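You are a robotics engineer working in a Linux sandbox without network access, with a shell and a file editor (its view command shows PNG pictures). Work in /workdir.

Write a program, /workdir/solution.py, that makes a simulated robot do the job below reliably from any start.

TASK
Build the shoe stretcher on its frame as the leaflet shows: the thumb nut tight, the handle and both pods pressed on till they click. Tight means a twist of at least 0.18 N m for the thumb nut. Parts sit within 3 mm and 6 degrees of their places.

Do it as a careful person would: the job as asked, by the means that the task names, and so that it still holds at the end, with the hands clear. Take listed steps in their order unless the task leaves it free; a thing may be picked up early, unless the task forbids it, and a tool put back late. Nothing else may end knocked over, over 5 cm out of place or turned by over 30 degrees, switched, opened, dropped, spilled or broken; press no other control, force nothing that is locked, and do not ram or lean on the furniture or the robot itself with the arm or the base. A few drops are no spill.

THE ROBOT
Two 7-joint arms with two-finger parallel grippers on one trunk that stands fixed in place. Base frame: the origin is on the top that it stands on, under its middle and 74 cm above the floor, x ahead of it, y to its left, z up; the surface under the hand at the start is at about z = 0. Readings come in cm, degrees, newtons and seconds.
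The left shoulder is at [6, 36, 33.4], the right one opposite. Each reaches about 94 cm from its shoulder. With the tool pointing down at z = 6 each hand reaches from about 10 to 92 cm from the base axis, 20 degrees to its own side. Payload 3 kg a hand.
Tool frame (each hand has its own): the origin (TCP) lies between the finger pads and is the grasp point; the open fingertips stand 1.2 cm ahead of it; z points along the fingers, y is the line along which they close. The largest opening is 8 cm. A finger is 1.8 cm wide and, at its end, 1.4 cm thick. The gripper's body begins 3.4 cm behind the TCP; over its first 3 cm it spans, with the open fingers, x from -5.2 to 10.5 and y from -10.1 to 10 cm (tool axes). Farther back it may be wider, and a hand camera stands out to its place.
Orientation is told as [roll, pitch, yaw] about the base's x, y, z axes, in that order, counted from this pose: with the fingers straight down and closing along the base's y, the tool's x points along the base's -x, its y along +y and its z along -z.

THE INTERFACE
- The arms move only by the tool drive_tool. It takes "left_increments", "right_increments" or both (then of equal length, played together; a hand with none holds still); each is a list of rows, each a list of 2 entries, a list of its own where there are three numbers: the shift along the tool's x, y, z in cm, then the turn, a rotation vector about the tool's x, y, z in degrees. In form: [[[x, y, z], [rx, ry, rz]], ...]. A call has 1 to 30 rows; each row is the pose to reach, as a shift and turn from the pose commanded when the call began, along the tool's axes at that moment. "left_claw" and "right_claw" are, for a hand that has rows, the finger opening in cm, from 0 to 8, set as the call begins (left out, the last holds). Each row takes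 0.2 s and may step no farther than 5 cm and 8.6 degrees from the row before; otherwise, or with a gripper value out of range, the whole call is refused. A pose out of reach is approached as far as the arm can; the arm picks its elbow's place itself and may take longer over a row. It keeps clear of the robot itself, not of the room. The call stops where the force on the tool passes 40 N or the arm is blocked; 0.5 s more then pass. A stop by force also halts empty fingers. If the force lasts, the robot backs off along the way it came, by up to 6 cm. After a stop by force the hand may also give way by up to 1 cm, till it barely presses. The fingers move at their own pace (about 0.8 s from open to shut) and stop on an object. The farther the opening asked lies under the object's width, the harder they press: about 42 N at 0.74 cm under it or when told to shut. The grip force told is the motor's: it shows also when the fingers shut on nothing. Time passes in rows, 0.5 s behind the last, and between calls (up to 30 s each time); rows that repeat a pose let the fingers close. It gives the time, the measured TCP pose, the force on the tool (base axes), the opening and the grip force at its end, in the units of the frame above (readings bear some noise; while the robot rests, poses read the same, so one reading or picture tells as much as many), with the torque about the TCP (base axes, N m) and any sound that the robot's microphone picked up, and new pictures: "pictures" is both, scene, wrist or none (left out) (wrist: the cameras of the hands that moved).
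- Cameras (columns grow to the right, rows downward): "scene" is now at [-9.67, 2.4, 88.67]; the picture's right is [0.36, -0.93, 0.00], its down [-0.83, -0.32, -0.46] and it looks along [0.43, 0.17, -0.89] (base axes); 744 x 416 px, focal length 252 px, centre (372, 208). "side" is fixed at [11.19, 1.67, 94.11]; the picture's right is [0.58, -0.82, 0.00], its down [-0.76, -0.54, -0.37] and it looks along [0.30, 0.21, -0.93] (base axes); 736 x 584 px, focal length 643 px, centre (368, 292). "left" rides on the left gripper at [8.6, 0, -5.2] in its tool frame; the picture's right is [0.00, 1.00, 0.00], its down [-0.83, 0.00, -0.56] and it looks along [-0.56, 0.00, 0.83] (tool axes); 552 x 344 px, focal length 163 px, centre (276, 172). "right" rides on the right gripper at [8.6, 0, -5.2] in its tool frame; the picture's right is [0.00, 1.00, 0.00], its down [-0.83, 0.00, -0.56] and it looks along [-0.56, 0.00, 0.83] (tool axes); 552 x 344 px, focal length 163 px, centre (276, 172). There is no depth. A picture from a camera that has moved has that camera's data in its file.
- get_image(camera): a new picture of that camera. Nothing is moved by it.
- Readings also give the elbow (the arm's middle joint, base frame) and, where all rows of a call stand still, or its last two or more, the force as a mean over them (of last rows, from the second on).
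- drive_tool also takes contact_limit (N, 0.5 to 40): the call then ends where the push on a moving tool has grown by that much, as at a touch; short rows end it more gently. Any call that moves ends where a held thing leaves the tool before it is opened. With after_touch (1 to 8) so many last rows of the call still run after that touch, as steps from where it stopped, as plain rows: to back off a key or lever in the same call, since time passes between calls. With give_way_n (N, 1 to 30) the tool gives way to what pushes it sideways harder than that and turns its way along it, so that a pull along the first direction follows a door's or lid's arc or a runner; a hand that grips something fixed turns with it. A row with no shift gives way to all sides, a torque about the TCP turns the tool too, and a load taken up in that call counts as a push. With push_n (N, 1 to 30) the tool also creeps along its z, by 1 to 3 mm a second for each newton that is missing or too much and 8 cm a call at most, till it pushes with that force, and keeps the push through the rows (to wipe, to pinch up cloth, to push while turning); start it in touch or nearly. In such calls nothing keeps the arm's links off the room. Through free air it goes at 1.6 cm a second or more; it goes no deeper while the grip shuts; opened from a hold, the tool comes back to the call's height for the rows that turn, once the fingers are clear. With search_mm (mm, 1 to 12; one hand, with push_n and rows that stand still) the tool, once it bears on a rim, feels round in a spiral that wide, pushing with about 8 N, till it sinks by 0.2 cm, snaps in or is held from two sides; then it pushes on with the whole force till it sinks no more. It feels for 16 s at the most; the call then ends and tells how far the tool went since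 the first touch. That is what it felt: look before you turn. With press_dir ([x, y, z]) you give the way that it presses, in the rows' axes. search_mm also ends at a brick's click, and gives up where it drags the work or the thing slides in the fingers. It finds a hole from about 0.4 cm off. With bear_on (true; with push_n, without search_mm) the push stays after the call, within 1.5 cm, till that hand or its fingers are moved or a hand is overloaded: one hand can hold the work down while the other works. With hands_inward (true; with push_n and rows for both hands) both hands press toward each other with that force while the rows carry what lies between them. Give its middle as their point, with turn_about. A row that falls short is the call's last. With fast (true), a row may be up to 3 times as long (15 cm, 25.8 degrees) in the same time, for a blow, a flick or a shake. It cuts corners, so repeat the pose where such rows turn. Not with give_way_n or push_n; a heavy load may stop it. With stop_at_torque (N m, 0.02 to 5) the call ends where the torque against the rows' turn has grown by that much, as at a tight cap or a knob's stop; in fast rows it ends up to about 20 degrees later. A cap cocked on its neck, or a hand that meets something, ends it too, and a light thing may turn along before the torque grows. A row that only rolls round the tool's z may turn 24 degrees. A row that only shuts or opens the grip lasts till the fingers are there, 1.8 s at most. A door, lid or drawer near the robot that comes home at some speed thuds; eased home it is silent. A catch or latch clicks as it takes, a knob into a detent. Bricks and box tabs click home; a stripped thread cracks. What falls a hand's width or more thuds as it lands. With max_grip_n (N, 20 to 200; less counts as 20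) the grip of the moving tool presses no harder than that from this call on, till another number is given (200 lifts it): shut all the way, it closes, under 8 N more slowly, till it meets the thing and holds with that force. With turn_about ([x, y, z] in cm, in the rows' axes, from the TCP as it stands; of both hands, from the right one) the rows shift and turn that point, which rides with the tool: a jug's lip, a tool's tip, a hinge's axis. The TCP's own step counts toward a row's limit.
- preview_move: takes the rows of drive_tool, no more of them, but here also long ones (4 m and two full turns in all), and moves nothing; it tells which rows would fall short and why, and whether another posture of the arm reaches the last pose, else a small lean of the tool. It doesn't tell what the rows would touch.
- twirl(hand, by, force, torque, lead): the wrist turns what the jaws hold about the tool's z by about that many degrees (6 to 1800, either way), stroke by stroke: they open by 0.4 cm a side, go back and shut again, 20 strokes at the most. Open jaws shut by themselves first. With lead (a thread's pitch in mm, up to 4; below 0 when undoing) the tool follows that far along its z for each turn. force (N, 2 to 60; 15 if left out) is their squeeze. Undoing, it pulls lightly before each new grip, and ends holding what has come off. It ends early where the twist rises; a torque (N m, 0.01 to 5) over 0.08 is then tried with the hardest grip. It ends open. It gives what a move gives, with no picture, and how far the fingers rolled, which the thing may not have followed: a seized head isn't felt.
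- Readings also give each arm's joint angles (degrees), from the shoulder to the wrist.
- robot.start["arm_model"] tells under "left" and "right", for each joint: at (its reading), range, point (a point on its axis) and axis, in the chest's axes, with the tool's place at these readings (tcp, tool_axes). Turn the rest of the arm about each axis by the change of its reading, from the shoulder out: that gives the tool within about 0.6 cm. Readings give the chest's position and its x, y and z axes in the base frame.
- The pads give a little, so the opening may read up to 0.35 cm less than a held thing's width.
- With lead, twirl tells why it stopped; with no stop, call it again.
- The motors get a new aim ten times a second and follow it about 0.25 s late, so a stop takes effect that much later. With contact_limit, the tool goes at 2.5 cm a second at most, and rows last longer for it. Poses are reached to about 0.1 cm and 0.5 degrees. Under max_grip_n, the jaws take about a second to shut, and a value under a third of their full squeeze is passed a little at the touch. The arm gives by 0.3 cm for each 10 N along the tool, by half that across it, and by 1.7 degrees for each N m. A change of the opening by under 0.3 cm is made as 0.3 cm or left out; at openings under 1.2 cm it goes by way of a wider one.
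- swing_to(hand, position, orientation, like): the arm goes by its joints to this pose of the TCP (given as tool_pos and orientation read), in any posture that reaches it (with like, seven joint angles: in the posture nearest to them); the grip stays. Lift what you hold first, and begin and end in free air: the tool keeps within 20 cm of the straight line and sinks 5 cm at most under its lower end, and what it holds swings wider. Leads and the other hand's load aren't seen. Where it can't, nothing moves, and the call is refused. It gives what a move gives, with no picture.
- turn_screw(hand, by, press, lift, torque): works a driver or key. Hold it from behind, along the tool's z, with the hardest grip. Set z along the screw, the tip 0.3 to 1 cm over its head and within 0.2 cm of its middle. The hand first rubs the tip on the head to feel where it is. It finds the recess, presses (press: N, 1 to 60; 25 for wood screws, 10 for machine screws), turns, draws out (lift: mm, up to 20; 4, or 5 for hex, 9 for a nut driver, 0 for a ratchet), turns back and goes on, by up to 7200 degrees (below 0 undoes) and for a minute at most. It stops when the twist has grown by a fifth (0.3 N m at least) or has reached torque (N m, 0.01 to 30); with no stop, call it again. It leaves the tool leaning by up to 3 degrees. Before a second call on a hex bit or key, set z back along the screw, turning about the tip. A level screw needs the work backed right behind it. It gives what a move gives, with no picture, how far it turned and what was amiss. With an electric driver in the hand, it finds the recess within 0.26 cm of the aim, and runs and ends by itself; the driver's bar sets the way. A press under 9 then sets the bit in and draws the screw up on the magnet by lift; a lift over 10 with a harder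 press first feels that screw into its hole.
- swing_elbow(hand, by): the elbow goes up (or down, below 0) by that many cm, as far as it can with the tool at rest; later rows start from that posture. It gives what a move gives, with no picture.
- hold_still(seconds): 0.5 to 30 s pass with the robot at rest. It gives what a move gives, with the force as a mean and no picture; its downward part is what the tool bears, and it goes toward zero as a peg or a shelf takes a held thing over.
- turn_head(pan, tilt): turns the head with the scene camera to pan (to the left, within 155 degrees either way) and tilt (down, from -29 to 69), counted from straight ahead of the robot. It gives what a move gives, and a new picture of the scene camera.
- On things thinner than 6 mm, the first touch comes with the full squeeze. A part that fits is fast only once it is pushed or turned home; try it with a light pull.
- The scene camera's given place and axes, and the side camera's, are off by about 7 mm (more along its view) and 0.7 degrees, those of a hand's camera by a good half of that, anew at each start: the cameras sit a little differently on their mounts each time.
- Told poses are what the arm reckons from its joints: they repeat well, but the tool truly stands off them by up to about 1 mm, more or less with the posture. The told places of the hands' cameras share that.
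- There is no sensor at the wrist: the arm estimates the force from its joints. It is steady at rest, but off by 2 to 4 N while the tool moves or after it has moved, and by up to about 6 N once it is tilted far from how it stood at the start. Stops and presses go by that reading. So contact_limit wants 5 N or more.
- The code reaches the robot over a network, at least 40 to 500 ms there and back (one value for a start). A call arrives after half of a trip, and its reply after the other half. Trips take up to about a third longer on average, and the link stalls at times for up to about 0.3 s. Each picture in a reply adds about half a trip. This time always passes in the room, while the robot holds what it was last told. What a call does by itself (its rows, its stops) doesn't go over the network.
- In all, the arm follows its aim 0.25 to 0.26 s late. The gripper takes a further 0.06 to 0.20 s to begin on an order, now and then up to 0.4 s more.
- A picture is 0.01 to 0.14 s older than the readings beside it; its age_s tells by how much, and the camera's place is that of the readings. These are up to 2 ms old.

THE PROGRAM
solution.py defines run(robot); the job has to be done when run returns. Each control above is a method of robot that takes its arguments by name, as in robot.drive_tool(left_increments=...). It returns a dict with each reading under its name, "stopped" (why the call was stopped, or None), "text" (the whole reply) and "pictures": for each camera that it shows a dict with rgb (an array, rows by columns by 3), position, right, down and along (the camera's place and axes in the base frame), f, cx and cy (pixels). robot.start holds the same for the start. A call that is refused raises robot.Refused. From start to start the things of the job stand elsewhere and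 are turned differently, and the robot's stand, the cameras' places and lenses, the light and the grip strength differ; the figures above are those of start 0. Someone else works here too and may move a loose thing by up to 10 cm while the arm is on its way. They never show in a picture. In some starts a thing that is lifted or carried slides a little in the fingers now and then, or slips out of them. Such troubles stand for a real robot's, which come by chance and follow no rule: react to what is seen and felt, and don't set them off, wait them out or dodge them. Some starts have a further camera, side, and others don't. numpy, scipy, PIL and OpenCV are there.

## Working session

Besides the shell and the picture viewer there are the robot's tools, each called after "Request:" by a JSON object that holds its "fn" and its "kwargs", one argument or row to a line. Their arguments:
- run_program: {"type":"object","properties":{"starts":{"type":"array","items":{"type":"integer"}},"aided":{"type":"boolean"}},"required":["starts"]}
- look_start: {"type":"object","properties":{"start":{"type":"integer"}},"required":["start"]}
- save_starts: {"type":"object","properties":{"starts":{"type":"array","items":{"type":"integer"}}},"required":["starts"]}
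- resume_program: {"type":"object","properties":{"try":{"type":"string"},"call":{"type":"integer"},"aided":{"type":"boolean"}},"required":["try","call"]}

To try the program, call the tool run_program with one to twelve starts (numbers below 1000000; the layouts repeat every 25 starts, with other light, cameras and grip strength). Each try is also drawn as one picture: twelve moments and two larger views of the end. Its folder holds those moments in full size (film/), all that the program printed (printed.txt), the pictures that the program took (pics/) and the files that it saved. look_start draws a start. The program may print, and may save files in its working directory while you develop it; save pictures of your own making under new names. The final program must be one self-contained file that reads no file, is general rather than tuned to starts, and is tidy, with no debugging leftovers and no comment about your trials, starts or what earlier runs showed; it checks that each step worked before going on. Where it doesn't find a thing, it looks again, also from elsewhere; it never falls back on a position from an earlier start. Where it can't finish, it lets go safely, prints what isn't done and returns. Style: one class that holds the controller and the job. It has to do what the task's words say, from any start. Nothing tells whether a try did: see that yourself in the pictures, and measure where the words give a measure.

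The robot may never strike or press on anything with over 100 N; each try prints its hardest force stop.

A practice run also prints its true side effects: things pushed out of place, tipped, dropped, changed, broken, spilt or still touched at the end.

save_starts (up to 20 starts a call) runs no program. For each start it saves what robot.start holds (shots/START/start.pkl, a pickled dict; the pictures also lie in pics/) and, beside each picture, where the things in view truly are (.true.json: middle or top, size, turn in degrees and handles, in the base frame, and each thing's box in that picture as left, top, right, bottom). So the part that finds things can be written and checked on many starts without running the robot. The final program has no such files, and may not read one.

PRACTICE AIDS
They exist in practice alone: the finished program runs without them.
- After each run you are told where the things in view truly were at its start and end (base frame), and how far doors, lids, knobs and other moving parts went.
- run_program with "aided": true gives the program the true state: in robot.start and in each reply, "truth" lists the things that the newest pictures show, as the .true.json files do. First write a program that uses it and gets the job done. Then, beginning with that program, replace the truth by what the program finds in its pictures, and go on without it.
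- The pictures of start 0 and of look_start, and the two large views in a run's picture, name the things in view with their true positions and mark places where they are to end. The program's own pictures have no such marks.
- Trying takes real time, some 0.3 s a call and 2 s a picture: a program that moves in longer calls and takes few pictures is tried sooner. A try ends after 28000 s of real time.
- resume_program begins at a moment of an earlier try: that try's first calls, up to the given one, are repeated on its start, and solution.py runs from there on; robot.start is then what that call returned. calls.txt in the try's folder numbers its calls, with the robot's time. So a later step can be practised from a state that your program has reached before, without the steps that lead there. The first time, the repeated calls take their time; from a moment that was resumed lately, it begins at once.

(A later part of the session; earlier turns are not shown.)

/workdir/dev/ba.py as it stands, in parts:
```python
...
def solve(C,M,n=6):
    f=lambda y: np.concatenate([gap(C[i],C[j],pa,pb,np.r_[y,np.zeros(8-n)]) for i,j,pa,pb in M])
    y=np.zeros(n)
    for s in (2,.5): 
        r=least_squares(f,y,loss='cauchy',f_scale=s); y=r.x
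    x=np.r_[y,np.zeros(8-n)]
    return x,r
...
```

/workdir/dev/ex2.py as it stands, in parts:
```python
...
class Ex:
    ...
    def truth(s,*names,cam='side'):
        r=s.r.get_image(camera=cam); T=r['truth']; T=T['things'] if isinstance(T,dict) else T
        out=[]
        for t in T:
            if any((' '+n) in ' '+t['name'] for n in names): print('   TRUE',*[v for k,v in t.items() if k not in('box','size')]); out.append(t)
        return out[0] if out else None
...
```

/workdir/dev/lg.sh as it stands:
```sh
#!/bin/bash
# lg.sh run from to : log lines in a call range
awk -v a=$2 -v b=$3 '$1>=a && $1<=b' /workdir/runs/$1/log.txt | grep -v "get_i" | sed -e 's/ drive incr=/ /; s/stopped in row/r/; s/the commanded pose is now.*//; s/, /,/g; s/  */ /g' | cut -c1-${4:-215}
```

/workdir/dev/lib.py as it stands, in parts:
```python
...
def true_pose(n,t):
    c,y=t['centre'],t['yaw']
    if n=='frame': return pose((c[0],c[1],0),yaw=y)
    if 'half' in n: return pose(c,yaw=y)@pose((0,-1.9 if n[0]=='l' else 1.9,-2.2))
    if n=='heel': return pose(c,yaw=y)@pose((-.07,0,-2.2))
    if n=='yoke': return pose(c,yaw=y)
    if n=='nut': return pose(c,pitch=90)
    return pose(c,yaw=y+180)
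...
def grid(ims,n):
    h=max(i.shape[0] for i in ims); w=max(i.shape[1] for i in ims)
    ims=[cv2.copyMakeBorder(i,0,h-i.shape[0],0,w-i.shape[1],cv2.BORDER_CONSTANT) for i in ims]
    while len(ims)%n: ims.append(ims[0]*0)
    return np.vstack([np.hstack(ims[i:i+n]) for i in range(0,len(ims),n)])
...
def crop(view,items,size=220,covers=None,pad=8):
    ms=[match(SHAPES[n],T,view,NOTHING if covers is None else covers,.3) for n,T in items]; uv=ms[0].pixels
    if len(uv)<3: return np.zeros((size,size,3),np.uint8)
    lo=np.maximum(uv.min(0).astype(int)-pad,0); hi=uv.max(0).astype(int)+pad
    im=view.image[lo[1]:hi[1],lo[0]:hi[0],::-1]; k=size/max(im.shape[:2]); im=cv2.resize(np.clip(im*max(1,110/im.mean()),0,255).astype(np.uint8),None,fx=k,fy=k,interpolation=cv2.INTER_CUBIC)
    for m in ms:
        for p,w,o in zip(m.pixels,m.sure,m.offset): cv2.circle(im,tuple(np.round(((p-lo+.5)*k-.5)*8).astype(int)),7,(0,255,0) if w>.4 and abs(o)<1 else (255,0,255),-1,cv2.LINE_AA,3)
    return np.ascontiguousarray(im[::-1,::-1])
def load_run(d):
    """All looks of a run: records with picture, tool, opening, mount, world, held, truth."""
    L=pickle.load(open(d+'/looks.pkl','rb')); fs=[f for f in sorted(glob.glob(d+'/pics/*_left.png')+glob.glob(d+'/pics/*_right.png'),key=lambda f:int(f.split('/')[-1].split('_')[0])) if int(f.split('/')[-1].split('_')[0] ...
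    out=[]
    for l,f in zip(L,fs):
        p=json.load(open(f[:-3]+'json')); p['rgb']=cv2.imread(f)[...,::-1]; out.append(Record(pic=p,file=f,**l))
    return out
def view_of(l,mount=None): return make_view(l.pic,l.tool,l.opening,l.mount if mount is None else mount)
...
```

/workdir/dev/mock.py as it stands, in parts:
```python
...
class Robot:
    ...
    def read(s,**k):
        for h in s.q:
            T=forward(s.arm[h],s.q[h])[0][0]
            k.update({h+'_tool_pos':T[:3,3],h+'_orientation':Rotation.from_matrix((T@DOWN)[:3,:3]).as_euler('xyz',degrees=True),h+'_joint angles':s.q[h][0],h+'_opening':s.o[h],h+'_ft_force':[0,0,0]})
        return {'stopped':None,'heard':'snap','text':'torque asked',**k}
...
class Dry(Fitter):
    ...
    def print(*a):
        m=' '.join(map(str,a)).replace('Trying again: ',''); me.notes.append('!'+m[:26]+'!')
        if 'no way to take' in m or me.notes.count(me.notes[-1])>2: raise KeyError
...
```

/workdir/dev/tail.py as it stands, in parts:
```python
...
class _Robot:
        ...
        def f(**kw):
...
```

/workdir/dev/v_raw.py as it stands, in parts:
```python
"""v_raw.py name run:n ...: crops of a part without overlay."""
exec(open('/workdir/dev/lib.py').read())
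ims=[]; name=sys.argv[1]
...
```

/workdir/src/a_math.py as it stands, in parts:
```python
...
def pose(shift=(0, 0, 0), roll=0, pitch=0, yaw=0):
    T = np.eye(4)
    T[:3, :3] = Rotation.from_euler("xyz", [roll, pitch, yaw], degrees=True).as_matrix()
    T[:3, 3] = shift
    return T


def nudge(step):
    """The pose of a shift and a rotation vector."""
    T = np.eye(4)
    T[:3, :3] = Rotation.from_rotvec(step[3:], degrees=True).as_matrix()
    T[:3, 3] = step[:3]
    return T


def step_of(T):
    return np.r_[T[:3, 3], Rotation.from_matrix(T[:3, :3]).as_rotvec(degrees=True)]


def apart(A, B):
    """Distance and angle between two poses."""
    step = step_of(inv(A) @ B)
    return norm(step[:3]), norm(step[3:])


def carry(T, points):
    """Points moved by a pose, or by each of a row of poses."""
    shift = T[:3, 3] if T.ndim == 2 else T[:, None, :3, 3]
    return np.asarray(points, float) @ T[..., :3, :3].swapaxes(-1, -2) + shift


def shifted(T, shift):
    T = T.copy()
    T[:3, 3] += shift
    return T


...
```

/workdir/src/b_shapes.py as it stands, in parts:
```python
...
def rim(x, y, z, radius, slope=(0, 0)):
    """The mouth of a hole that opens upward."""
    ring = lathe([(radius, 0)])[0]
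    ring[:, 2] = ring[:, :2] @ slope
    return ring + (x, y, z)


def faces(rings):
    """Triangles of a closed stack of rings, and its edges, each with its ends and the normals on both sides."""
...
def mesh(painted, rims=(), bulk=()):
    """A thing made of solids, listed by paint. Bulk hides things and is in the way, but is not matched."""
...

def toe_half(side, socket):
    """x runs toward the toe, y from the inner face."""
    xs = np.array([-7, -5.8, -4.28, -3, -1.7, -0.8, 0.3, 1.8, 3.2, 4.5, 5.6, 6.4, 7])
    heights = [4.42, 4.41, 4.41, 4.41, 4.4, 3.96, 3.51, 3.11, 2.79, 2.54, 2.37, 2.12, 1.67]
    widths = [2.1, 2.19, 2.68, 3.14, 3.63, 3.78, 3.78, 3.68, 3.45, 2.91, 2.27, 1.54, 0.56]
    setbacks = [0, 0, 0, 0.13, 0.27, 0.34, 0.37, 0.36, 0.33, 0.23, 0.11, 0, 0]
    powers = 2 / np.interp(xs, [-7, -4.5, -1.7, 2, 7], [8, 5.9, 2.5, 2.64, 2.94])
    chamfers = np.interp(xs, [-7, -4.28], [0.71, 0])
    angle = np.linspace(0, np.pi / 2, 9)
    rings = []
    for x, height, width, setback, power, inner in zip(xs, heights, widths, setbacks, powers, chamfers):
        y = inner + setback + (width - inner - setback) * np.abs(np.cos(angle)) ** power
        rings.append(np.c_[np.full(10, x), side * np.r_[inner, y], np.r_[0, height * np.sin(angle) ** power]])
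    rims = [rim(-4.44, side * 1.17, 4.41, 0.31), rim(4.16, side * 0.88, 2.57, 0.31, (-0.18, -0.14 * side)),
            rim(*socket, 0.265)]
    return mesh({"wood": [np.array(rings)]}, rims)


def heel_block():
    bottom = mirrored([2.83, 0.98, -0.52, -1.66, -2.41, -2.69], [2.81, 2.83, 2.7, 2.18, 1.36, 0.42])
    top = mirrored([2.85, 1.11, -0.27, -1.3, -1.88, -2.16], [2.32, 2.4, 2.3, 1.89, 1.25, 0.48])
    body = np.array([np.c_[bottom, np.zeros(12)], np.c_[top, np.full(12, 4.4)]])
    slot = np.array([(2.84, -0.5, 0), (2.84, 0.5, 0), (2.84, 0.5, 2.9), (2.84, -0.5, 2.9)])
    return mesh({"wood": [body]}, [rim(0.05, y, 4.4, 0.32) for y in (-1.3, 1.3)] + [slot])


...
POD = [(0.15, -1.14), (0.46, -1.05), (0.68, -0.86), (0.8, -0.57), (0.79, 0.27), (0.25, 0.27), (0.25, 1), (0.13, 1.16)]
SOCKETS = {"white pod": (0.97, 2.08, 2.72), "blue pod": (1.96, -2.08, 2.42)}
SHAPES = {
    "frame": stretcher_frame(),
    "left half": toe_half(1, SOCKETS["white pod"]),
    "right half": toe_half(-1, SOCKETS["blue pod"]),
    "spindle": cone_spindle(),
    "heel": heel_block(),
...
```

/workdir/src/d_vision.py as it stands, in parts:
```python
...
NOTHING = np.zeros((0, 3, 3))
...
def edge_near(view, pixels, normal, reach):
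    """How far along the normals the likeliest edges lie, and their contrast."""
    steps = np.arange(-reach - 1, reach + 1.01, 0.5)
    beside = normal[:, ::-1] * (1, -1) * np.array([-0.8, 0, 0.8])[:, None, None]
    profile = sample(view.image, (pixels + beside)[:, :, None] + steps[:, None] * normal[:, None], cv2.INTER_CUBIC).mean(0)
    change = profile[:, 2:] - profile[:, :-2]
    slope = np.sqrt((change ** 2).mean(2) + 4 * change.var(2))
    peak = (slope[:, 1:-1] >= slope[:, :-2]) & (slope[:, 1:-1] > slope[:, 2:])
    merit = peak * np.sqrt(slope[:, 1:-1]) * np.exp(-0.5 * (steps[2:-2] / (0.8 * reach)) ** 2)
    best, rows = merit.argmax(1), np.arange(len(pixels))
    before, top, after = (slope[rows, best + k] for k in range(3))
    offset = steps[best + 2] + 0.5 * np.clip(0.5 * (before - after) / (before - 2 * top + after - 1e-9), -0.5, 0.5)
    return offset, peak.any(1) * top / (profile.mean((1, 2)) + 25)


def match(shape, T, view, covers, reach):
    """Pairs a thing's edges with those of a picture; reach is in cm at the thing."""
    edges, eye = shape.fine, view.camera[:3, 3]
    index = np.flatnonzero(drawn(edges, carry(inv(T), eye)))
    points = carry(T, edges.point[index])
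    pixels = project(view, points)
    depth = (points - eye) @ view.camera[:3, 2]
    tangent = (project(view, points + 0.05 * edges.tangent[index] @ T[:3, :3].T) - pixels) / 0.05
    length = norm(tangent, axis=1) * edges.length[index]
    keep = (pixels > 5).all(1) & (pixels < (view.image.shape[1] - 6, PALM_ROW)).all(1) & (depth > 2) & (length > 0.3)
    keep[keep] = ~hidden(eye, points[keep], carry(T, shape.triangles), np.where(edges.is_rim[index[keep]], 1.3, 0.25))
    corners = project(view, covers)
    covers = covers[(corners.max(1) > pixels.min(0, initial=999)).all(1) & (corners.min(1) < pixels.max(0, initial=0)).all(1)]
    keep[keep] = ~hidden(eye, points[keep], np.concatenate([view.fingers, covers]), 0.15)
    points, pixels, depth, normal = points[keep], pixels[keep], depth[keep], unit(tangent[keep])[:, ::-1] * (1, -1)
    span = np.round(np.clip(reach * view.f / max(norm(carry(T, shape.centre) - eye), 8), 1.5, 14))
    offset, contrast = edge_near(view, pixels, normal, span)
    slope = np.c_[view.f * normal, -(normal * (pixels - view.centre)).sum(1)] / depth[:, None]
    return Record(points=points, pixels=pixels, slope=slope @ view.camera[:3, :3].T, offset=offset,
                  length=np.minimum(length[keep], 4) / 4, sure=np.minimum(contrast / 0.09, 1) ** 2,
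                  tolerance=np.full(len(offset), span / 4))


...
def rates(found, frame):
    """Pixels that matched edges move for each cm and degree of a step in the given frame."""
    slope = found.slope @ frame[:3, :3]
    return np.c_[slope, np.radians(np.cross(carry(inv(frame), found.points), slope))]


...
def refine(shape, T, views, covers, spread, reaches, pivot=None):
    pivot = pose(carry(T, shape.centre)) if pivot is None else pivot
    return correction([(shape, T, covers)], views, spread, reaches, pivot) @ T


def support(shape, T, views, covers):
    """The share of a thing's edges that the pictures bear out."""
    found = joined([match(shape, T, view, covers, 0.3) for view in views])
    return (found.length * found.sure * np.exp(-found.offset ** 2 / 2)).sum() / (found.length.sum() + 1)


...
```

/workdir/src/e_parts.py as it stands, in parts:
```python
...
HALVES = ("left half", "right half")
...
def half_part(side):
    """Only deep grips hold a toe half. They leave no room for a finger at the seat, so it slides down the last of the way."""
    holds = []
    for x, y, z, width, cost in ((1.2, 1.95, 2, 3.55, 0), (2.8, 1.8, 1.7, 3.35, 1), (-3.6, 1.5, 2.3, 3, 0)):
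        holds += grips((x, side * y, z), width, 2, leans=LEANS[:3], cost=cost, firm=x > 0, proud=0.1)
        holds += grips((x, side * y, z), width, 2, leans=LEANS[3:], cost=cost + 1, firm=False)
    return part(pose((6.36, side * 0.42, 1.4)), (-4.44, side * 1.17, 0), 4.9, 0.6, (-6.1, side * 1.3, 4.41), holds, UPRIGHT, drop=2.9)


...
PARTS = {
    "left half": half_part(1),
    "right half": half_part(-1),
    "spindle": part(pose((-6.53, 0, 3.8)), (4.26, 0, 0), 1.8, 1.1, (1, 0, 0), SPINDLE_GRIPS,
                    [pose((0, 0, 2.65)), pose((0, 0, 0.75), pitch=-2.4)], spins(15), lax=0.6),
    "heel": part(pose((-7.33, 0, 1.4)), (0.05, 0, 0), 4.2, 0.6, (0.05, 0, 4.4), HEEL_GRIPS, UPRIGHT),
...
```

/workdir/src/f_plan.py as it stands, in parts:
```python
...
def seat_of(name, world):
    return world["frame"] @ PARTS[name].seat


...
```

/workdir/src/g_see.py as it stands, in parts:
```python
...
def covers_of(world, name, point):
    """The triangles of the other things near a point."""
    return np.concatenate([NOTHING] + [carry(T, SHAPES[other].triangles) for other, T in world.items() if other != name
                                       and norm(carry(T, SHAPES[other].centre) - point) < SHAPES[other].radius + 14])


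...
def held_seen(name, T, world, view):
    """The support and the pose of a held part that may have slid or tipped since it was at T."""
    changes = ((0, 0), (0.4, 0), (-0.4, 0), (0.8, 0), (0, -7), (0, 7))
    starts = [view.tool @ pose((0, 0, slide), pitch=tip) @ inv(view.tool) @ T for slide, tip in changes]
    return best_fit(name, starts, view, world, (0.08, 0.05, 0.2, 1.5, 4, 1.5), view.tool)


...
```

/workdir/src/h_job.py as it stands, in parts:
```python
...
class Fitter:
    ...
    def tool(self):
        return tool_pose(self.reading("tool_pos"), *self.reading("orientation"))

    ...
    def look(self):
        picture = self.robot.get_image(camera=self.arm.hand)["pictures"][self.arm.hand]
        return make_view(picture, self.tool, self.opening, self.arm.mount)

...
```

View /workdir/pics/look.png

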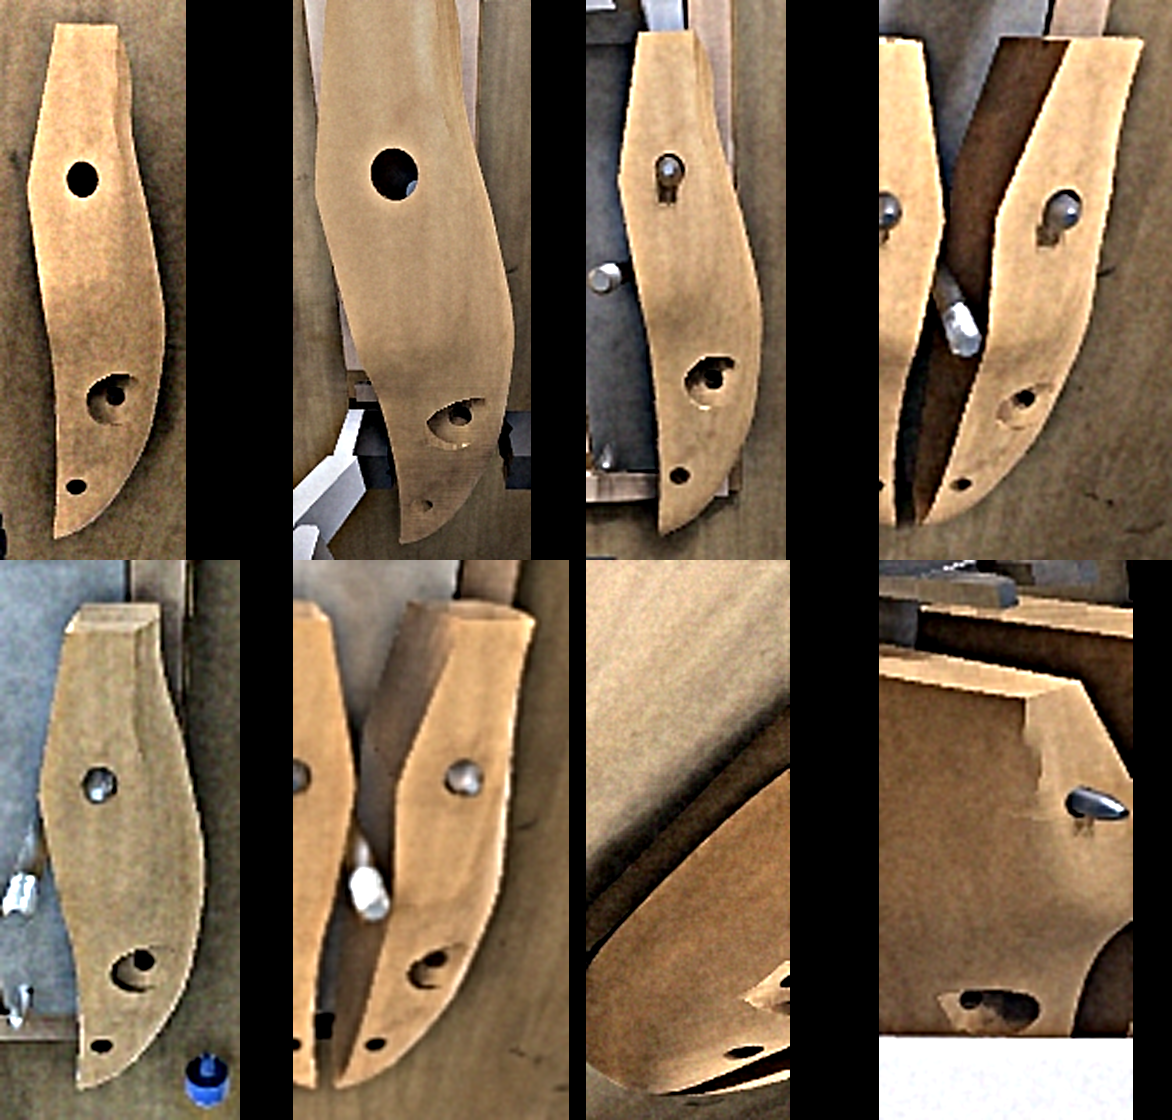

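```bash
cd /workdir && export OMP_NUM_THREADS=1 && cat > dev/g_half.py <<'EOF'
"""Bundle fit of the toe half's mesh."""
exec(open('/workdir/dev/lib.py').read())
from scipy.spatial import cKDTree
XS=np.array([-7,-5.8,-4.28,-3,-1.7,-0.8,0.3,1.8,3.2,4.5,5.6,6.4,7])
P0=dict(H=[6,5.8,5.4,4.9,4.4,3.96,3.51,3.11,2.79,2.54,2.37,2.12,1.67],W=[2.1,2.19,2.68,3.14,3.63,3.78,3.78,3.68,3.45,2.91,2.27,1.54,0.56],
 S=[0,0,0,.1,.2,.2,.2,.2,.2,.1,.1,0,0],B=[0.]*13,pw=[2.7,2.7,2.7,2.7],ch=[.71],top=[4.41],x=[-7,-4.28,7],h1=[-4.44,1.17,.31],h2=[4.16,.88,2.57,.31],sL=[.97,2.08,2.72,.265],sR=[1.96,2.08,2.42,.265])
SG=dict(H=.5,W=.2,S=.15,B=.0001,pw=.5,ch=.1,top=.01,x=.1,h1=.02,h2=.05,sL=.05,sR=.05)
if len(sys.argv)>1: exec(sys.argv[1])
keys=list(P0); p0=np.concatenate([P0[k] for k in keys]).astype(float); sg=np.concatenate([[SG[k]]*len(P0[k]) for k in keys])
def un(p): return dict(zip(keys,np.split(p,np.cumsum([len(P0[k]) for k in keys])[:-1])))
def parts(p,side):
    q=un(p); xs=XS.copy(); xs[[0,2,-1]]=q['x']; top=q['top'][0]
    pw=2/np.interp(xs,[-7,-1.7,2,7],q['pw']); inner=np.interp(xs,xs[[0,2]],[q['ch'][0],0])+q['B']; rings=[]
    for x,H,W,S,w,i in zip(xs,q['H'],q['W'],q['S'],pw,inner):
        a=np.linspace(0,min(np.arcsin(min(top/H,1)**(1/w)),1.35),8)
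        rings.append(np.c_[np.full(10,x),side*np.r_[i,W*np.cos(a)**w,i+S],np.r_[0,H*np.sin(a)**w,min(H,top)]])
    s=q['sL' if side>0 else 'sR']; h=q['h1']; g=q['h2']
    return np.array(rings),[rim(h[0],side*h[1],top,h[2]),rim(g[0],side*g[1],g[2],g[3],(-.18,-.14*side)),rim(s[0],side*s[1],s[2],s[3])]
def edges_of(p,side):
    r,rims=parts(p,side); return np.concatenate([faces(r)[1][:,:2]]+[np.stack([x,np.roll(x,-1,0)],1) for x in rims])
def model(p,side):
    r,rims=parts(p,side); M=mesh({'wood':[r]},rims); E=edges_of(p,side)
    cnt=np.ceil(norm(E[:,1]-E[:,0],axis=1)/.35-1e-3).astype(int); sh=np.concatenate([(np.arange(n)+.5)/n for n in cnt if n])[:,None]
    pts=lambda E:(lambda e:e[:,0]+sh*(e[:,1]-e[:,0]))(np.repeat(E,cnt,0))
    D=np.stack([(pts(edges_of(p+1e-3*e,side))-pts(E))/1e-3 for e in np.eye(len(p))],2)
    return M,D,cKDTree(M.fine.point)
obs=[]
for d in sorted(glob.glob('/workdir/runs/027*')):
    Ls=load_run(d); last=-9
    for k,l in enumerate(Ls):
        for n in HALVES:
            W=next((x.world for x in Ls[k:] if n in x.world),{})
            if n not in W or n not in l.truth: continue
            t=l.truth[n]; Tt=true_pose(n,t); held=l.held and l.held['name']==n; cam=(l.tool@l.mount)
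            c=carry(inv(cam),t['centre'])
            if norm(c)>24 or c[2]<.6*norm(c) or c[1]>.7*c[2]: continue
            if held:
                if t['tilt']>1: continue
                T,s=Tt,(.06,.06,.06,.8,.8,.5)
            elif t['tilt']>0: continue
            elif abs(t['centre'][2]-3.6)<.06: T,s=seat_of(n,W),(.04,.04,.03,.15,.15,.2)
            elif abs(t['centre'][2]-2.2)<.06: T,s=Tt,(.07,.07,.03,.15,.15,.4)
            else: continue
            if any(o.d==d and o.n==n and apart(o.view.tool,l.tool)[0]<1.5 for o in obs): continue
            v=view_of(l); v.tint=v.ridges=None; v.image=v.image.astype(np.float32)
            w={a:b for a,b in W.items() if a!=n}
            if l.held and not held: w[l.held['name']]=l.tool@l.held['pose']
            obs.append(Record(d=d,n=n,k=l.n,view=v,T0=T,T=T,s=np.array(s),cov=covers_of(w,n,T[:3,3]).astype(np.float32),held=bool(held)))
print(len(obs),'views',sum(o.held for o in obs),'held')
old=np.mean([support(SHAPES[o.n],refine(SHAPES[o.n],o.T,[o.view],o.cov,o.s,(.3,.2,.15),o.T@pose(SHAPES[o.n].centre)),[o.view],o.cov) for o in obs]); print('old %.3f'%old)
p=p0.copy(); N=len(p)
for reach in (.4,.3,.3,.2,.2,.2,.15,.15,.15,.15):
    Ms={n:model(p,s) for n,s in zip(HALVES,(1,-1))}; A=np.diag(sg**-2.); b=(p0-p)/sg**2; keep=[]
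    for key,lam in (('H',30),('W',10),('S',300),('B',300)):
        i0=sum(len(P0[k]) for k in keys[:keys.index(key)]); Dm=np.zeros((11,N)); dx=np.diff(XS)
        for j in range(11): Dm[j,i0+j:i0+j+3]=1/dx[j],-1/dx[j]-1/dx[j+1],1/dx[j+1]
        A+=lam*Dm.T@Dm; b-=lam*Dm.T@Dm@p
    for o in obs:
        M,D,tree=Ms[o.n]; m=match(M,o.T,o.view,o.cov,reach); piv=o.T@pose(M.centre)
        idx=tree.query(carry(inv(o.T),m.points))[1]; Jp=np.einsum('ni,nik->nk',m.slope@o.T[:3,:3],D[idx]); Jt=rates(m,piv)
        w=m.length*m.sure/(1+(m.offset/m.tolerance)**2)**1.5
        pull=step_of(inv(piv)@o.T0@pose(M.centre)); C=np.linalg.inv((Jt.T*w)@Jt+np.diag(o.s**-2.)); B=(Jp.T*w)@Jt; g=(Jt.T*w)@m.offset+pull/o.s**2
        A+=(Jp.T*w)@Jp-B@C@B.T; b+=(Jp.T*w)@m.offset-B@C@g; keep.append((C,B,g,piv))
    dp=np.linalg.solve(A,b); p+=dp
    for o,(C,B,g,piv) in zip(obs,keep): o.T=piv@nudge(C@(g-B.T@dp))@inv(piv)@o.T
Ms={n:model(p,s)[0] for n,s in zip(HALVES,(1,-1))}
S=np.array([support(Ms[o.n],o.T,[o.view],o.cov) for o in obs]); print('new %.3f held %.3f'%(S.mean(),S[[o.held for o in obs]].mean()))
for k,v in un(p).items(): print(k,v.round(2).tolist())
print('held off',np.array([step_of(inv(o.T0)@o.T) for o in obs if o.held]).mean(0))
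pickle.dump(p,open('/workdir/dev/half3.pk','wb'))
EOF
time python dev/g_half.py
```

```text
137 views 24 held
old 0.722
new 0.807 held 0.850
H [6.41, 5.83, 5.48, 4.97, 4.44, 3.96, 3.49, 3.07, 2.76, 2.53, 2.34, 2.08, 1.7]
W [2.37, 2.45, 2.95, 3.31, 3.64, 3.79, 3.8, 3.67, 3.46, 2.92, 2.3, 1.57, 0.76]
S [0.0, 0.0, 0.01, 0.14, 0.28, 0.34, 0.37, 0.36, 0.34, 0.25, 0.11, 0.02, -0.03]
B [-0.0, 0.0, -0.0, 0.0, -0.0, 0.0, -0.0, -0.0, 0.0, 0.0, -0.0, -0.0, 0.0]
pw [2.21, 2.45, 2.81, 2.78]
ch [0.7]
top [4.4]
x [-6.99, -4.27, 6.97]
h1 [-4.44, 1.18, 0.33]
h2 [4.16, 0.89, 2.54, 0.32]
sL [0.95, 2.08, 2.7, 0.28]
sR [1.96, 2.08, 2.39, 0.28]
held off [ 0.01  0.02 -0.    0.06 -0.09  0.  ]
real	0m37.799s
user	0m33.642s
sys	0m3.597s
```

```bash
cd /workdir && export OMP_NUM_THREADS=1 && python dev/g_half.py "SG['B']=.15; P0['S']=[0.]*13; P0['B']=[0,0,0,.14,.28,.34,.37,.36,.34,.25,.11,.02,0]; P0['W']=[2.37,2.45,2.95,3.31,3.64,3.79,3.8,3.67,3.46,2.92,2.3,1.57,0.76]; P0['pw']=[2.2,2.45,2.8,2.8]"
```

```text
137 views 24 held
old 0.722
new 0.789 held 0.850
H [6.43, 5.85, 5.47, 4.97, 4.44, 3.96, 3.49, 3.07, 2.76, 2.53, 2.34, 2.08, 1.71]
W [2.38, 2.45, 2.95, 3.31, 3.64, 3.79, 3.8, 3.67, 3.46, 2.92, 2.3, 1.57, 0.79]
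S [0.0, 0.01, 0.02, 0.07, 0.06, 0.03, -0.01, -0.03, -0.0, 0.04, 0.03, 0.01, 0.01]
B [-0.04, -0.03, -0.01, 0.08, 0.22, 0.32, 0.38, 0.4, 0.34, 0.21, 0.08, 0.01, -0.02]
pw [2.21, 2.45, 2.81, 2.78]
ch [0.74]
top [4.4]
x [-6.99, -4.27, 6.96]
h1 [-4.44, 1.18, 0.33]
h2 [4.16, 0.89, 2.54, 0.32]
sL [0.95, 2.08, 2.7, 0.28]
sR [1.96, 2.08, 2.39, 0.28]
held off [ 0.01  0.02 -0.    0.07 -0.09  0.  ]
```

```bash
cd /workdir && export OMP_NUM_THREADS=1 && python - <<'EOF'
s=open('src/b_shapes.py').read()
i=s.index('def toe_half'); j=s.index('def heel_block')
s=s[:i]+'''def toe_half(side, socket):
    """x runs toward the toe, y from the inner face. The sections are quarters of rounded ovals, cut off at the top."""
    top = 4.4
    xs = np.array([-6.99, -5.8, -4.27, -3, -1.7, -0.8, 0.3, 1.8, 3.2, 4.5, 5.6, 6.4, 6.97])
    heights = [6.41, 5.83, 5.48, 4.97, 4.44, 3.96, 3.49, 3.07, 2.76, 2.53, 2.34, 2.08, 1.7]
    widths = [2.37, 2.45, 2.95, 3.31, 3.64, 3.79, 3.8, 3.67, 3.46, 2.92, 2.3, 1.57, 0.76]
    setbacks = [0, 0, 0, 0.14, 0.28, 0.34, 0.37, 0.36, 0.34, 0.25, 0.11, 0, 0]
    powers = 2 / np.interp(xs, [-7, -1.7, 2], [2.21, 2.45, 2.8])
    chamfers = np.interp(xs, [-7, -4.27], [0.7, 0])
    rings = []
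    for x, height, width, setback, power, inner in zip(xs, heights, widths, setbacks, powers, chamfers):
        angle = np.linspace(0, min(np.arcsin(min(top / height, 1) ** (1 / power)), 1.35), 8)
        rings.append(np.c_[np.full(10, x), side * np.r_[inner, width * np.cos(angle) ** power, inner + setback],
                           np.r_[0, height * np.sin(angle) ** power, min(height, top)]])
    rims = [rim(-4.44, side * 1.18, top, 0.33), rim(4.16, side * 0.89, 2.54, 0.32, (-0.18, -0.14 * side)), rim(*socket, 0.28)]
    return mesh({"wood": [np.array(rings)]}, rims)


'''+s[j:]
s=s.replace('(0.97, 2.08, 2.72), "blue pod": (1.96, -2.08, 2.42)','(0.95, 2.08, 2.7), "blue pod": (1.96, -2.08, 2.4)')
open('src/b_shapes.py','w').write(s)
s=open('src/d_vision.py').read()
s=s.replace('''    """How far along the normals the likeliest edges lie, and their contrast."""
    steps = np.arange(-reach - 1, reach + 1.01, 0.5)''','''    """How far along the normals the likeliest edges lie, each within its reach, and their contrast."""
    steps = np.arange(-reach.max(initial=2) - 1, reach.max(initial=2) + 1.01, 0.5)''')
s=s.replace('''    merit = peak * np.sqrt(slope[:, 1:-1]) * np.exp(-0.5 * (steps[2:-2] / (0.8 * reach)) ** 2)''','''    peak &= np.abs(steps[2:-2]) <= reach[:, None]
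    merit = peak * np.sqrt(slope[:, 1:-1]) * np.exp(-0.5 * (steps[2:-2] / (0.8 * reach[:, None])) ** 2)''')
s=s.replace('''    span = np.round(np.clip(reach * view.f / max(norm(carry(T, shape.centre) - eye), 8), 1.5, 14))''','''    span = np.round(np.clip(reach * view.f / np.maximum(depth, 5), 2, 16))''')
s=s.replace('tolerance=np.full(len(offset), span / 4))','tolerance=span / 4)')
open('src/d_vision.py','w').write(s)
s=open('src/e_parts.py').read()
s=s.replace('(-4.44, side * 1.17, 0)','(-4.44, side * 1.18, 0)').replace('side * 1.3, 4.41)','side * 1.3, 4.4)')
open('src/e_parts.py','w').write(s)
EOF
cat > dev/t_held.py <<'EOF'
"""Convergence of held_seen from perturbed priors; errors against truth."""
exec(open('/workdir/dev/lib.py').read())
if len(sys.argv)>3: exec(sys.argv[3])
rng=np.random.default_rng(0); R={}
for d in sorted(glob.glob('/workdir/runs/'+sys.argv[1])):
    seen=Counter()
    for l in load_run(d):
        if not l.held or not any(k in l.held['name'] for k in sys.argv[2].split(',')): continue
        n=l.held['name']; seen[n]+=1
        if seen[n]%3!=1 or n not in l.truth: continue
        v=view_of(l); T0=l.tool@l.held['pose']
        fits=[held_seen(n,T0,l.world,v)]
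        for k in range(3): fits.append(held_seen(n,fits[-1][1],l.world,v))
        s,T=max(fits,key=lambda f:f[0]); L=PARTS[n].lead; errs=[]
        for k in range(3):
            P=l.tool@nudge(rng.normal(size=6)*(.08,.05,0.05,1.2,3,1)+(0,0,-.4*rng.integers(0,2),0,0,0))@inv(l.tool)@T
            errs.append(norm((carry(held_seen(n,P,l.world,v)[1],L)-carry(T,L))[:2]))
        e=carry(fits[0][1],SHAPES[n].centre)-l.truth[n]['centre']
        R.setdefault(n,[]).append([fits[0][0],s,*e,*errs])
for n,r in R.items():
    r=np.array(r); print(n,len(r),'sup',r[:,:2].mean(0),'min %.2f'%r[:,0].min(),'rms',np.sqrt((r[:,2:5]**2).mean(0)),'lead err pct',np.percentile(r[:,5:],[50,90,100]))
EOF
time python dev/t_held.py "027*" half,heel,spindle,yoke,nut,wheel,handle,pod
```

```text
white pod 5 sup [0.82 0.85] min 0.74 rms [0.06 0.05 0.14] lead err pct [0.04 0.07 0.08]
left half 12 sup [0.84 0.84] min 0.79 rms [0.04 0.04 0.03] lead err pct [0.   0.01 0.01]
right half 15 sup [0.8  0.82] min 0.59 rms [0.06 0.11 0.04] lead err pct [0.   0.01 0.16]
spindle 3 sup [0.75 0.76] min 0.70 rms [0.04 0.07 0.08] lead err pct [0.03 0.05 0.06]
heel 2 sup [0.66 0.67] min 0.65 rms [0.03 0.05 0.07] lead err pct [0.03 0.05 0.05]
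yoke 2 sup [0.88 0.88] min 0.87 rms [0.05 0.02 0.04] lead err pct [0.05 0.09 0.11]
nut 1 sup [0.87 0.87] min 0.87 rms [0.13 0.06 0.08] lead err pct [0.03 0.06 0.07]
wheel 2 sup [0.81 0.82] min 0.77 rms [0.02 0.06 0.02] lead err pct [0.03 0.06 0.07]
handle 2 sup [0.92 0.93] min 0.92 rms [0.06 0.05 0.09] lead err pct [0.01 0.03 0.03]
blue pod 2 sup [0.85 0.89] min 0.78 rms [0.05 0.09 0.22] lead err pct [0.05 0.08 0.09]
real	1m39.532s
user	1m36.518s
sys	0m0.445s
```

```bash
cd /workdir && python - <<'EOF'
s=open('src/g_see.py').read()
s=s.replace('''    changes = ((0, 0), (0.4, 0), (-0.4, 0), (0.8, 0), (0, -7), (0, 7))
    starts = [view.tool @ pose((0, 0, slide), pitch=tip) @ inv(view.tool) @ T for slide, tip in changes]
''','''    changes = [pose((0, 0, slide)) for slide in (0, 0.4, -0.4, 0.8)] + [pose(pitch=7 * side) for side in (-1, 1)]
    changes += [pose((0.3 * side, 0, 0)) for side in (-1, 1) if name in HALVES]
    starts = [view.tool @ change @ inv(view.tool) @ T for change in changes]
''')
open('src/g_see.py','w').write(s)
EOF
dev/lg.sh 027_start10 205 311 250 | grep -v "swing\|PLAN" | sed -e 's/ q [-0-9 ]*//; s/ F \[/ F[/' | awk '/MEAS|SEAT|cont|push|heard|twirl|!!/' | cut -c1-190 | tail -42
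```

```text
216 534 MEAS wheel s0.81 slid [ 0.02 -0. -0.1 0.06 -0.3 0.31] miss [ 0.01 -4.14 -0.17] [ 0.4 -0. 0.2] fr [ 0. 0. -0.] c [36.47 26.23 3.97] TRUE@216 [36.5,26.3,4.0] 1.0 90
218 536 MEAS wheel s0.86 slid [ 0.07 0. -0.13 0.06 -0.64 0.08] miss [-0.05 -3.61 -0.04] [ 0.7 -0. -0. ] fr [-0. 0. 0.] c [36.53 25.7 3.84] TRUE@218 [36.5,25.7,3.8] 1.0 90
219 538 . L 8 cont=7 > [36.51,24.59,4.13] [0.0,-0.1,-90.0] F[-0.8,0.4,1.9] o 3.46
220 538 MEAS wheel s0.85 slid [ 0.09 0. -0.14 0.12 -0.82 -0.01] miss [-0.03 -2.58 0.03] [ 0.9 -0. -0.1] fr [ 0. -0. 0.] c [36.51 24.67 3.77] TRUE@220 [36.6,24.7,3.7] 1.0 90
221 541 . L 9 cont=9 > [36.49,21.96,4.15] [0.0,-0.1,-90.0] F[-1.1,0.0,0.6] o 3.46
222 541 MEAS wheel s0.78 slid [ 0.09 -0. -0.14 0.27 -0.88 -0.06] miss [0.01 0.05 0. ] [ 1. -0. -0.2] fr [ 0.01 0. -0. ] c [36.49 22.04 3.79] TRUE@222 [36.5,22.0,3.8] 1.0 90
225 544 SEAT wheel s0.88 off [ 0.03 -0.02 -0. ] [-0.4 0.1 -0.3] TRUE@225 [36.6,22.1,3.7] 0.0 90
230 556 . L 9 cont=10 > [24.95,34.0,3.76] [-0.3,45.0,71.1] F[-0.3,-0.2,-1.5] o 3.67
235 560 MEAS handle s0.94 slid [-0.03 -0. -0.01 -0.53 0.73 0.09] miss [ 0.09 -2.34 -0.13] [ 1. -0. 0.3] fr [ 0.04 -0.01 -0.06] c [36.45 27.84 3.82] TRUE@235 [36.5,27.8,3.8] 89.0 92
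237 562 MEAS handle s0.92 slid [-0.01 -0. -0.03 -0.48 1.43 -0.03] miss [-0.06 -1.8 -0.06] [ 1.7 -0. 0.1] fr [ 0.03 -0.02 -0.07] c [36.59 27.28 3.73] TRUE@237 [36.6,27.3,3.6] 89.0 92
239 563 MEAS handle s0.94 slid [ 0. 0. -0.04 -0.47 1.88 -0.1 ] miss [ 0.06 -1.7 -0.02] [ 0.6 -0. 0. ] fr [ 0.04 -0. -0.09] c [36.48 27.2 3.71] TRUE@239 [36.5,27.2,3.6] 87.0 91
240 566 . L 7 cont=7 > [36.45,26.84,4.88] [0.0,43.6,90.0] F[0.6,0.8,2.1] o 2.31
241 566 MEAS handle s0.92 slid [ 0.01 -0. -0.05 -0.5 1.93 -0.06] miss [ 0.05 -0.76 -0.09] [ 0.6 -0. 0.2] fr [ 0. -0.02 -0.05] c [36.44 26.24 3.82] TRUE@241 [36.5,26.3,3.7] 91.0 91
242 568 . L 3 cont=9 > [36.5,26.08,4.86] [0.0,43.6,90.0] F[-0.9,4.4,1.8] o 2.31
243 568 MEAS handle s0.92 slid [ 0.02 -0. -0.05 -0.51 2.3 -0.11] miss [ 0.02 0. -0.09] [ 1. -0. 0.1] fr [ 0.02 -0.02 -0.03] c [36.49 25.48 3.81] TRUE@243 [36.5,25.5,3.7] 89.0 91
244 572 . L 15 push=30 pres=[0.7,0.0,0.7] > [36.54,25.81,4.96] [0.0,42.3,90.3] F[-2.4,32.0,-0.5] o 2.31{'heard': 'snap'}
245 572 MEAS handle s0.83 slid [ 0.01 -0.01 -0.1 -1.11 3.29 0.41] miss [-0.06 0.2 -0.16] [ 0.6 -0. 0.6] fr [-0.05 -0.05 0.01] c [36.53 25.25 3.95] TRUE@245 [36.6,25.3,3.7] 111.0 91
248 575 SEAT handle s0.86 off [ 0.04 -0.16 0. ] [ 0.2 -0.1 -1. ] TRUE@248 [36.6,25.3,3.8] 161.0 90
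253 588 . L 9 cont=10 > [38.12,38.27,1.59] [0.1,-15.9,-100.2] F[-0.5,-0.7,3.3] o 2.71
258 594 MEAS white pod s0.83 slid [-0.08 0.02 0.15 0.08 -6.01 0.64] miss [-0.1 0.06 -1.7 ] [ 5.2 2.5 -0. ] fr [-0.04 -0.13 -0.01] c [38.96 2.3 6.07] TRUE@258 [39.0,2.3,6.3] -51.0 0
260 596 MEAS white pod s0.88 slid [ -0.06 0.02 0.29 0.17 -11.52 0.72] miss [-0.03 0.06 -1.14] [ 5.1 2.8 -0. ] fr [-0.03 -0.12 -0.03] c [38.89 2.3 5.49] TRUE@260 [39.0,2.3,5.8] -51.0 6
262 598 MEAS white pod s0.87 slid [ -0.05 0.02 0.29 0.17 -11.72 0.68] miss [ 0. 0.02 -1.24] [ 0.3 0. -0. ] fr [-0.03 -0.12 -0.03] c [38.91 2.25 5.59] TRUE@262 [39.0,2.2,5.9] -51.0 11
263 600 . L 6 cont=7 > [39.43,1.36,6.02] [5.8,85.3,-54.5] F[-3.2,0.2,3.6] o 1.47
264 600 MEAS white pod s0.82 slid [ -0.04 0.01 0.29 0.2 -11.8 0.69] miss [-0.03 0.04 -0.44] [0.4 0. 0. ] fr [-0.04 -0.1 -0.03] c [38.93 2.25 4.79] TRUE@264 [39.0,2.2,5.1] -51.0 11
267 603 SEAT white pod s0.89 off [0. 0.01 0.21] [-0.2 0. 0. ] TRUE@267 [38.9,2.4,4.5] -50.0 0
270 610 . L 7 cont=8 > [38.99,2.38,6.83] [-0.1,0.0,-59.9] F[0.0,0.5,1.0] o 0.0STOP r 7 (left hand): the force on the tool changed by as much as was asked; the c 
271 614 . L 15 push=30 pres=[-0.0,0.0,1.0] > [39.15,2.34,6.66] [0.0,0.0,-59.9] F[-6.1,8.4,30.4] o 0.0{'heard': 'snap'}
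273 615 SEAT white pod s0.78 off [ 0.01 0.01 -0.03] [-0.1 0.1 0. ] TRUE@273 [38.9,2.4,4.3] -50.0 0
277 643 . L 9 cont=10 > [42.9,22.37,1.6] [0.1,14.8,3.3] F[-1.1,-1.6,1.4] o 3.1
282 647 MEAS blue pod s0.92 slid [ 0.09 0.09 0.05 -0.13 0.39 -0.13] miss [-12.57 -34.7 0.13] [77.9 44.9 0. ] fr [-0. -0. 0.] c [45.94 37.09 2.81] TRUE@282 [46.0,37.1,2.8] -68.0 90
284 650 . L 3 cont=8 > [46.06,37.08,1.6] [-0.1,14.4,-0.2] F[0.9,0.3,2.2] o 2.06
290 660 . L 9 cont=10 > [45.38,38.04,1.49] [-0.1,-11.6,-59.6] F[-0.2,-0.7,1.0] o 2.76
295 666 MEAS blue pod s0.74 slid [-0.21 0.01 0.1 -0.3 -6.17 -0.09] miss [ 0.11 0.23 -1.64] [ 5.7 -1.5 -0. ] fr [-0.07 -0.01 -0.08] c [33.79 1.27 5.63] TRUE@295 [33.8,1.2,5.9] -120.0 0
297 668 MEAS blue pod s0.74 slid [ -0.19 0.01 0.24 -0.3 -11.49 -0.12] miss [ 0.01 0.05 -1.15] [ 5.1 -2.1 -0. ] fr [-0.05 -0.02 -0.09] c [33.93 1.42 5.13] TRUE@297 [33.9,1.4,5.4] -121.0 5
299 670 MEAS blue pod s0.83 slid [ -0.17 0. 0.24 -0.26 -11.53 -0.08] miss [ 0.02 -0.03 -1.28] [ 0.1 0.2 -0. ] fr [-0.05 0. -0.07] c [33.87 1.43 5.3 ] TRUE@299 [33.9,1.3,5.6] -121.0 11
300 672 . L 6 cont=7 > [33.55,0.51,5.94] [0.4,89.4,-110.0] F[-2.2,0.9,4.7] o 1.48STOP r 6 (left hand): the force on the tool changed by as much as was asked; the c 
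301 672 MEAS blue pod s0.86 slid [ -0.15 0.01 0.23 -0.3 -11.79 -0.14] miss [-0. 0. -0.6] [ 0.4 0.1 -0. ] fr [-0.06 -0.02 -0.06] c [33.89 1.38 4.62] TRUE@301 [33.9,1.3,4.9] -121.0 11
304 675 SEAT blue pod s0.90 off [ 0.01 -0. 0.11] [ 0. 0.2 -0. ] TRUE@304 [33.9,1.4,4.2] -121.0 0
307 682 . L 6 cont=8 > [33.96,1.32,6.51] [-0.1,-0.4,-120.1] F[0.0,-0.6,4.6] o 0.0
308 686 . L 15 push=30 pres=[0.0,0.0,1.0] > [33.98,1.32,6.38] [0.0,-0.4,-120.1] F[-4.2,2.9,28.9] o 0.0{'heard': 'snap'}
310 686 SEAT blue pod s0.88 off [-0. 0. -0.02] [-0. -0. -0.] TRUE@310 [33.9,1.3,4.0] -121.0 0
311 689 !! The shoe stretcher is built.
```

```bash
cd /workdir && export OMP_NUM_THREADS=1 && cat > dev/v_true.py <<'EOF'
"""v_true.py run n1,n2..: held part with the nominal grip pose drawn (top) and raw (bottom)."""
exec(open('/workdir/dev/lib.py').read())
L=load_run('/workdir/runs/'+sys.argv[1]); a=[];b=[]
for n in eval('[%s]'%sys.argv[2]):
    i=[i for i,l in enumerate(L) if l.n==n][0]; l=L[i]; h=l.held or L[i+1].held; v=view_of(l); nm=h['name']
    T=l.tool@inv(h['grip'].tool); T=shifted(T,np.array(l.truth[nm]['centre'])-carry(T,SHAPES[nm].centre)) if nm in l.truth else T
    a.append(crop(v,[(nm,T)],330,pad=10)); 
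    uv=match(SHAPES[nm],T,v,NOTHING,.3).pixels; lo=np.maximum(uv.min(0).astype(int)-10,0); hi=uv.max(0).astype(int)+10
    im=v.image[lo[1]:hi[1],lo[0]:hi[0],::-1]; k=330/max(im.shape[:2]); b.append(cv2.resize(np.clip(im*max(1,110/im.mean()),0,255).astype(np.uint8),None,fx=k,fy=k,interpolation=cv2.INTER_CUBIC)[::-1,::-1])
cv2.imwrite('/workdir/pics/look.png',grid(a+b,len(a)))
EOF
rm pics/look.png; python dev/v_true.py 027_start10 255,258,292,295; ls pics/look.png
```

```text
pics/look.png
```

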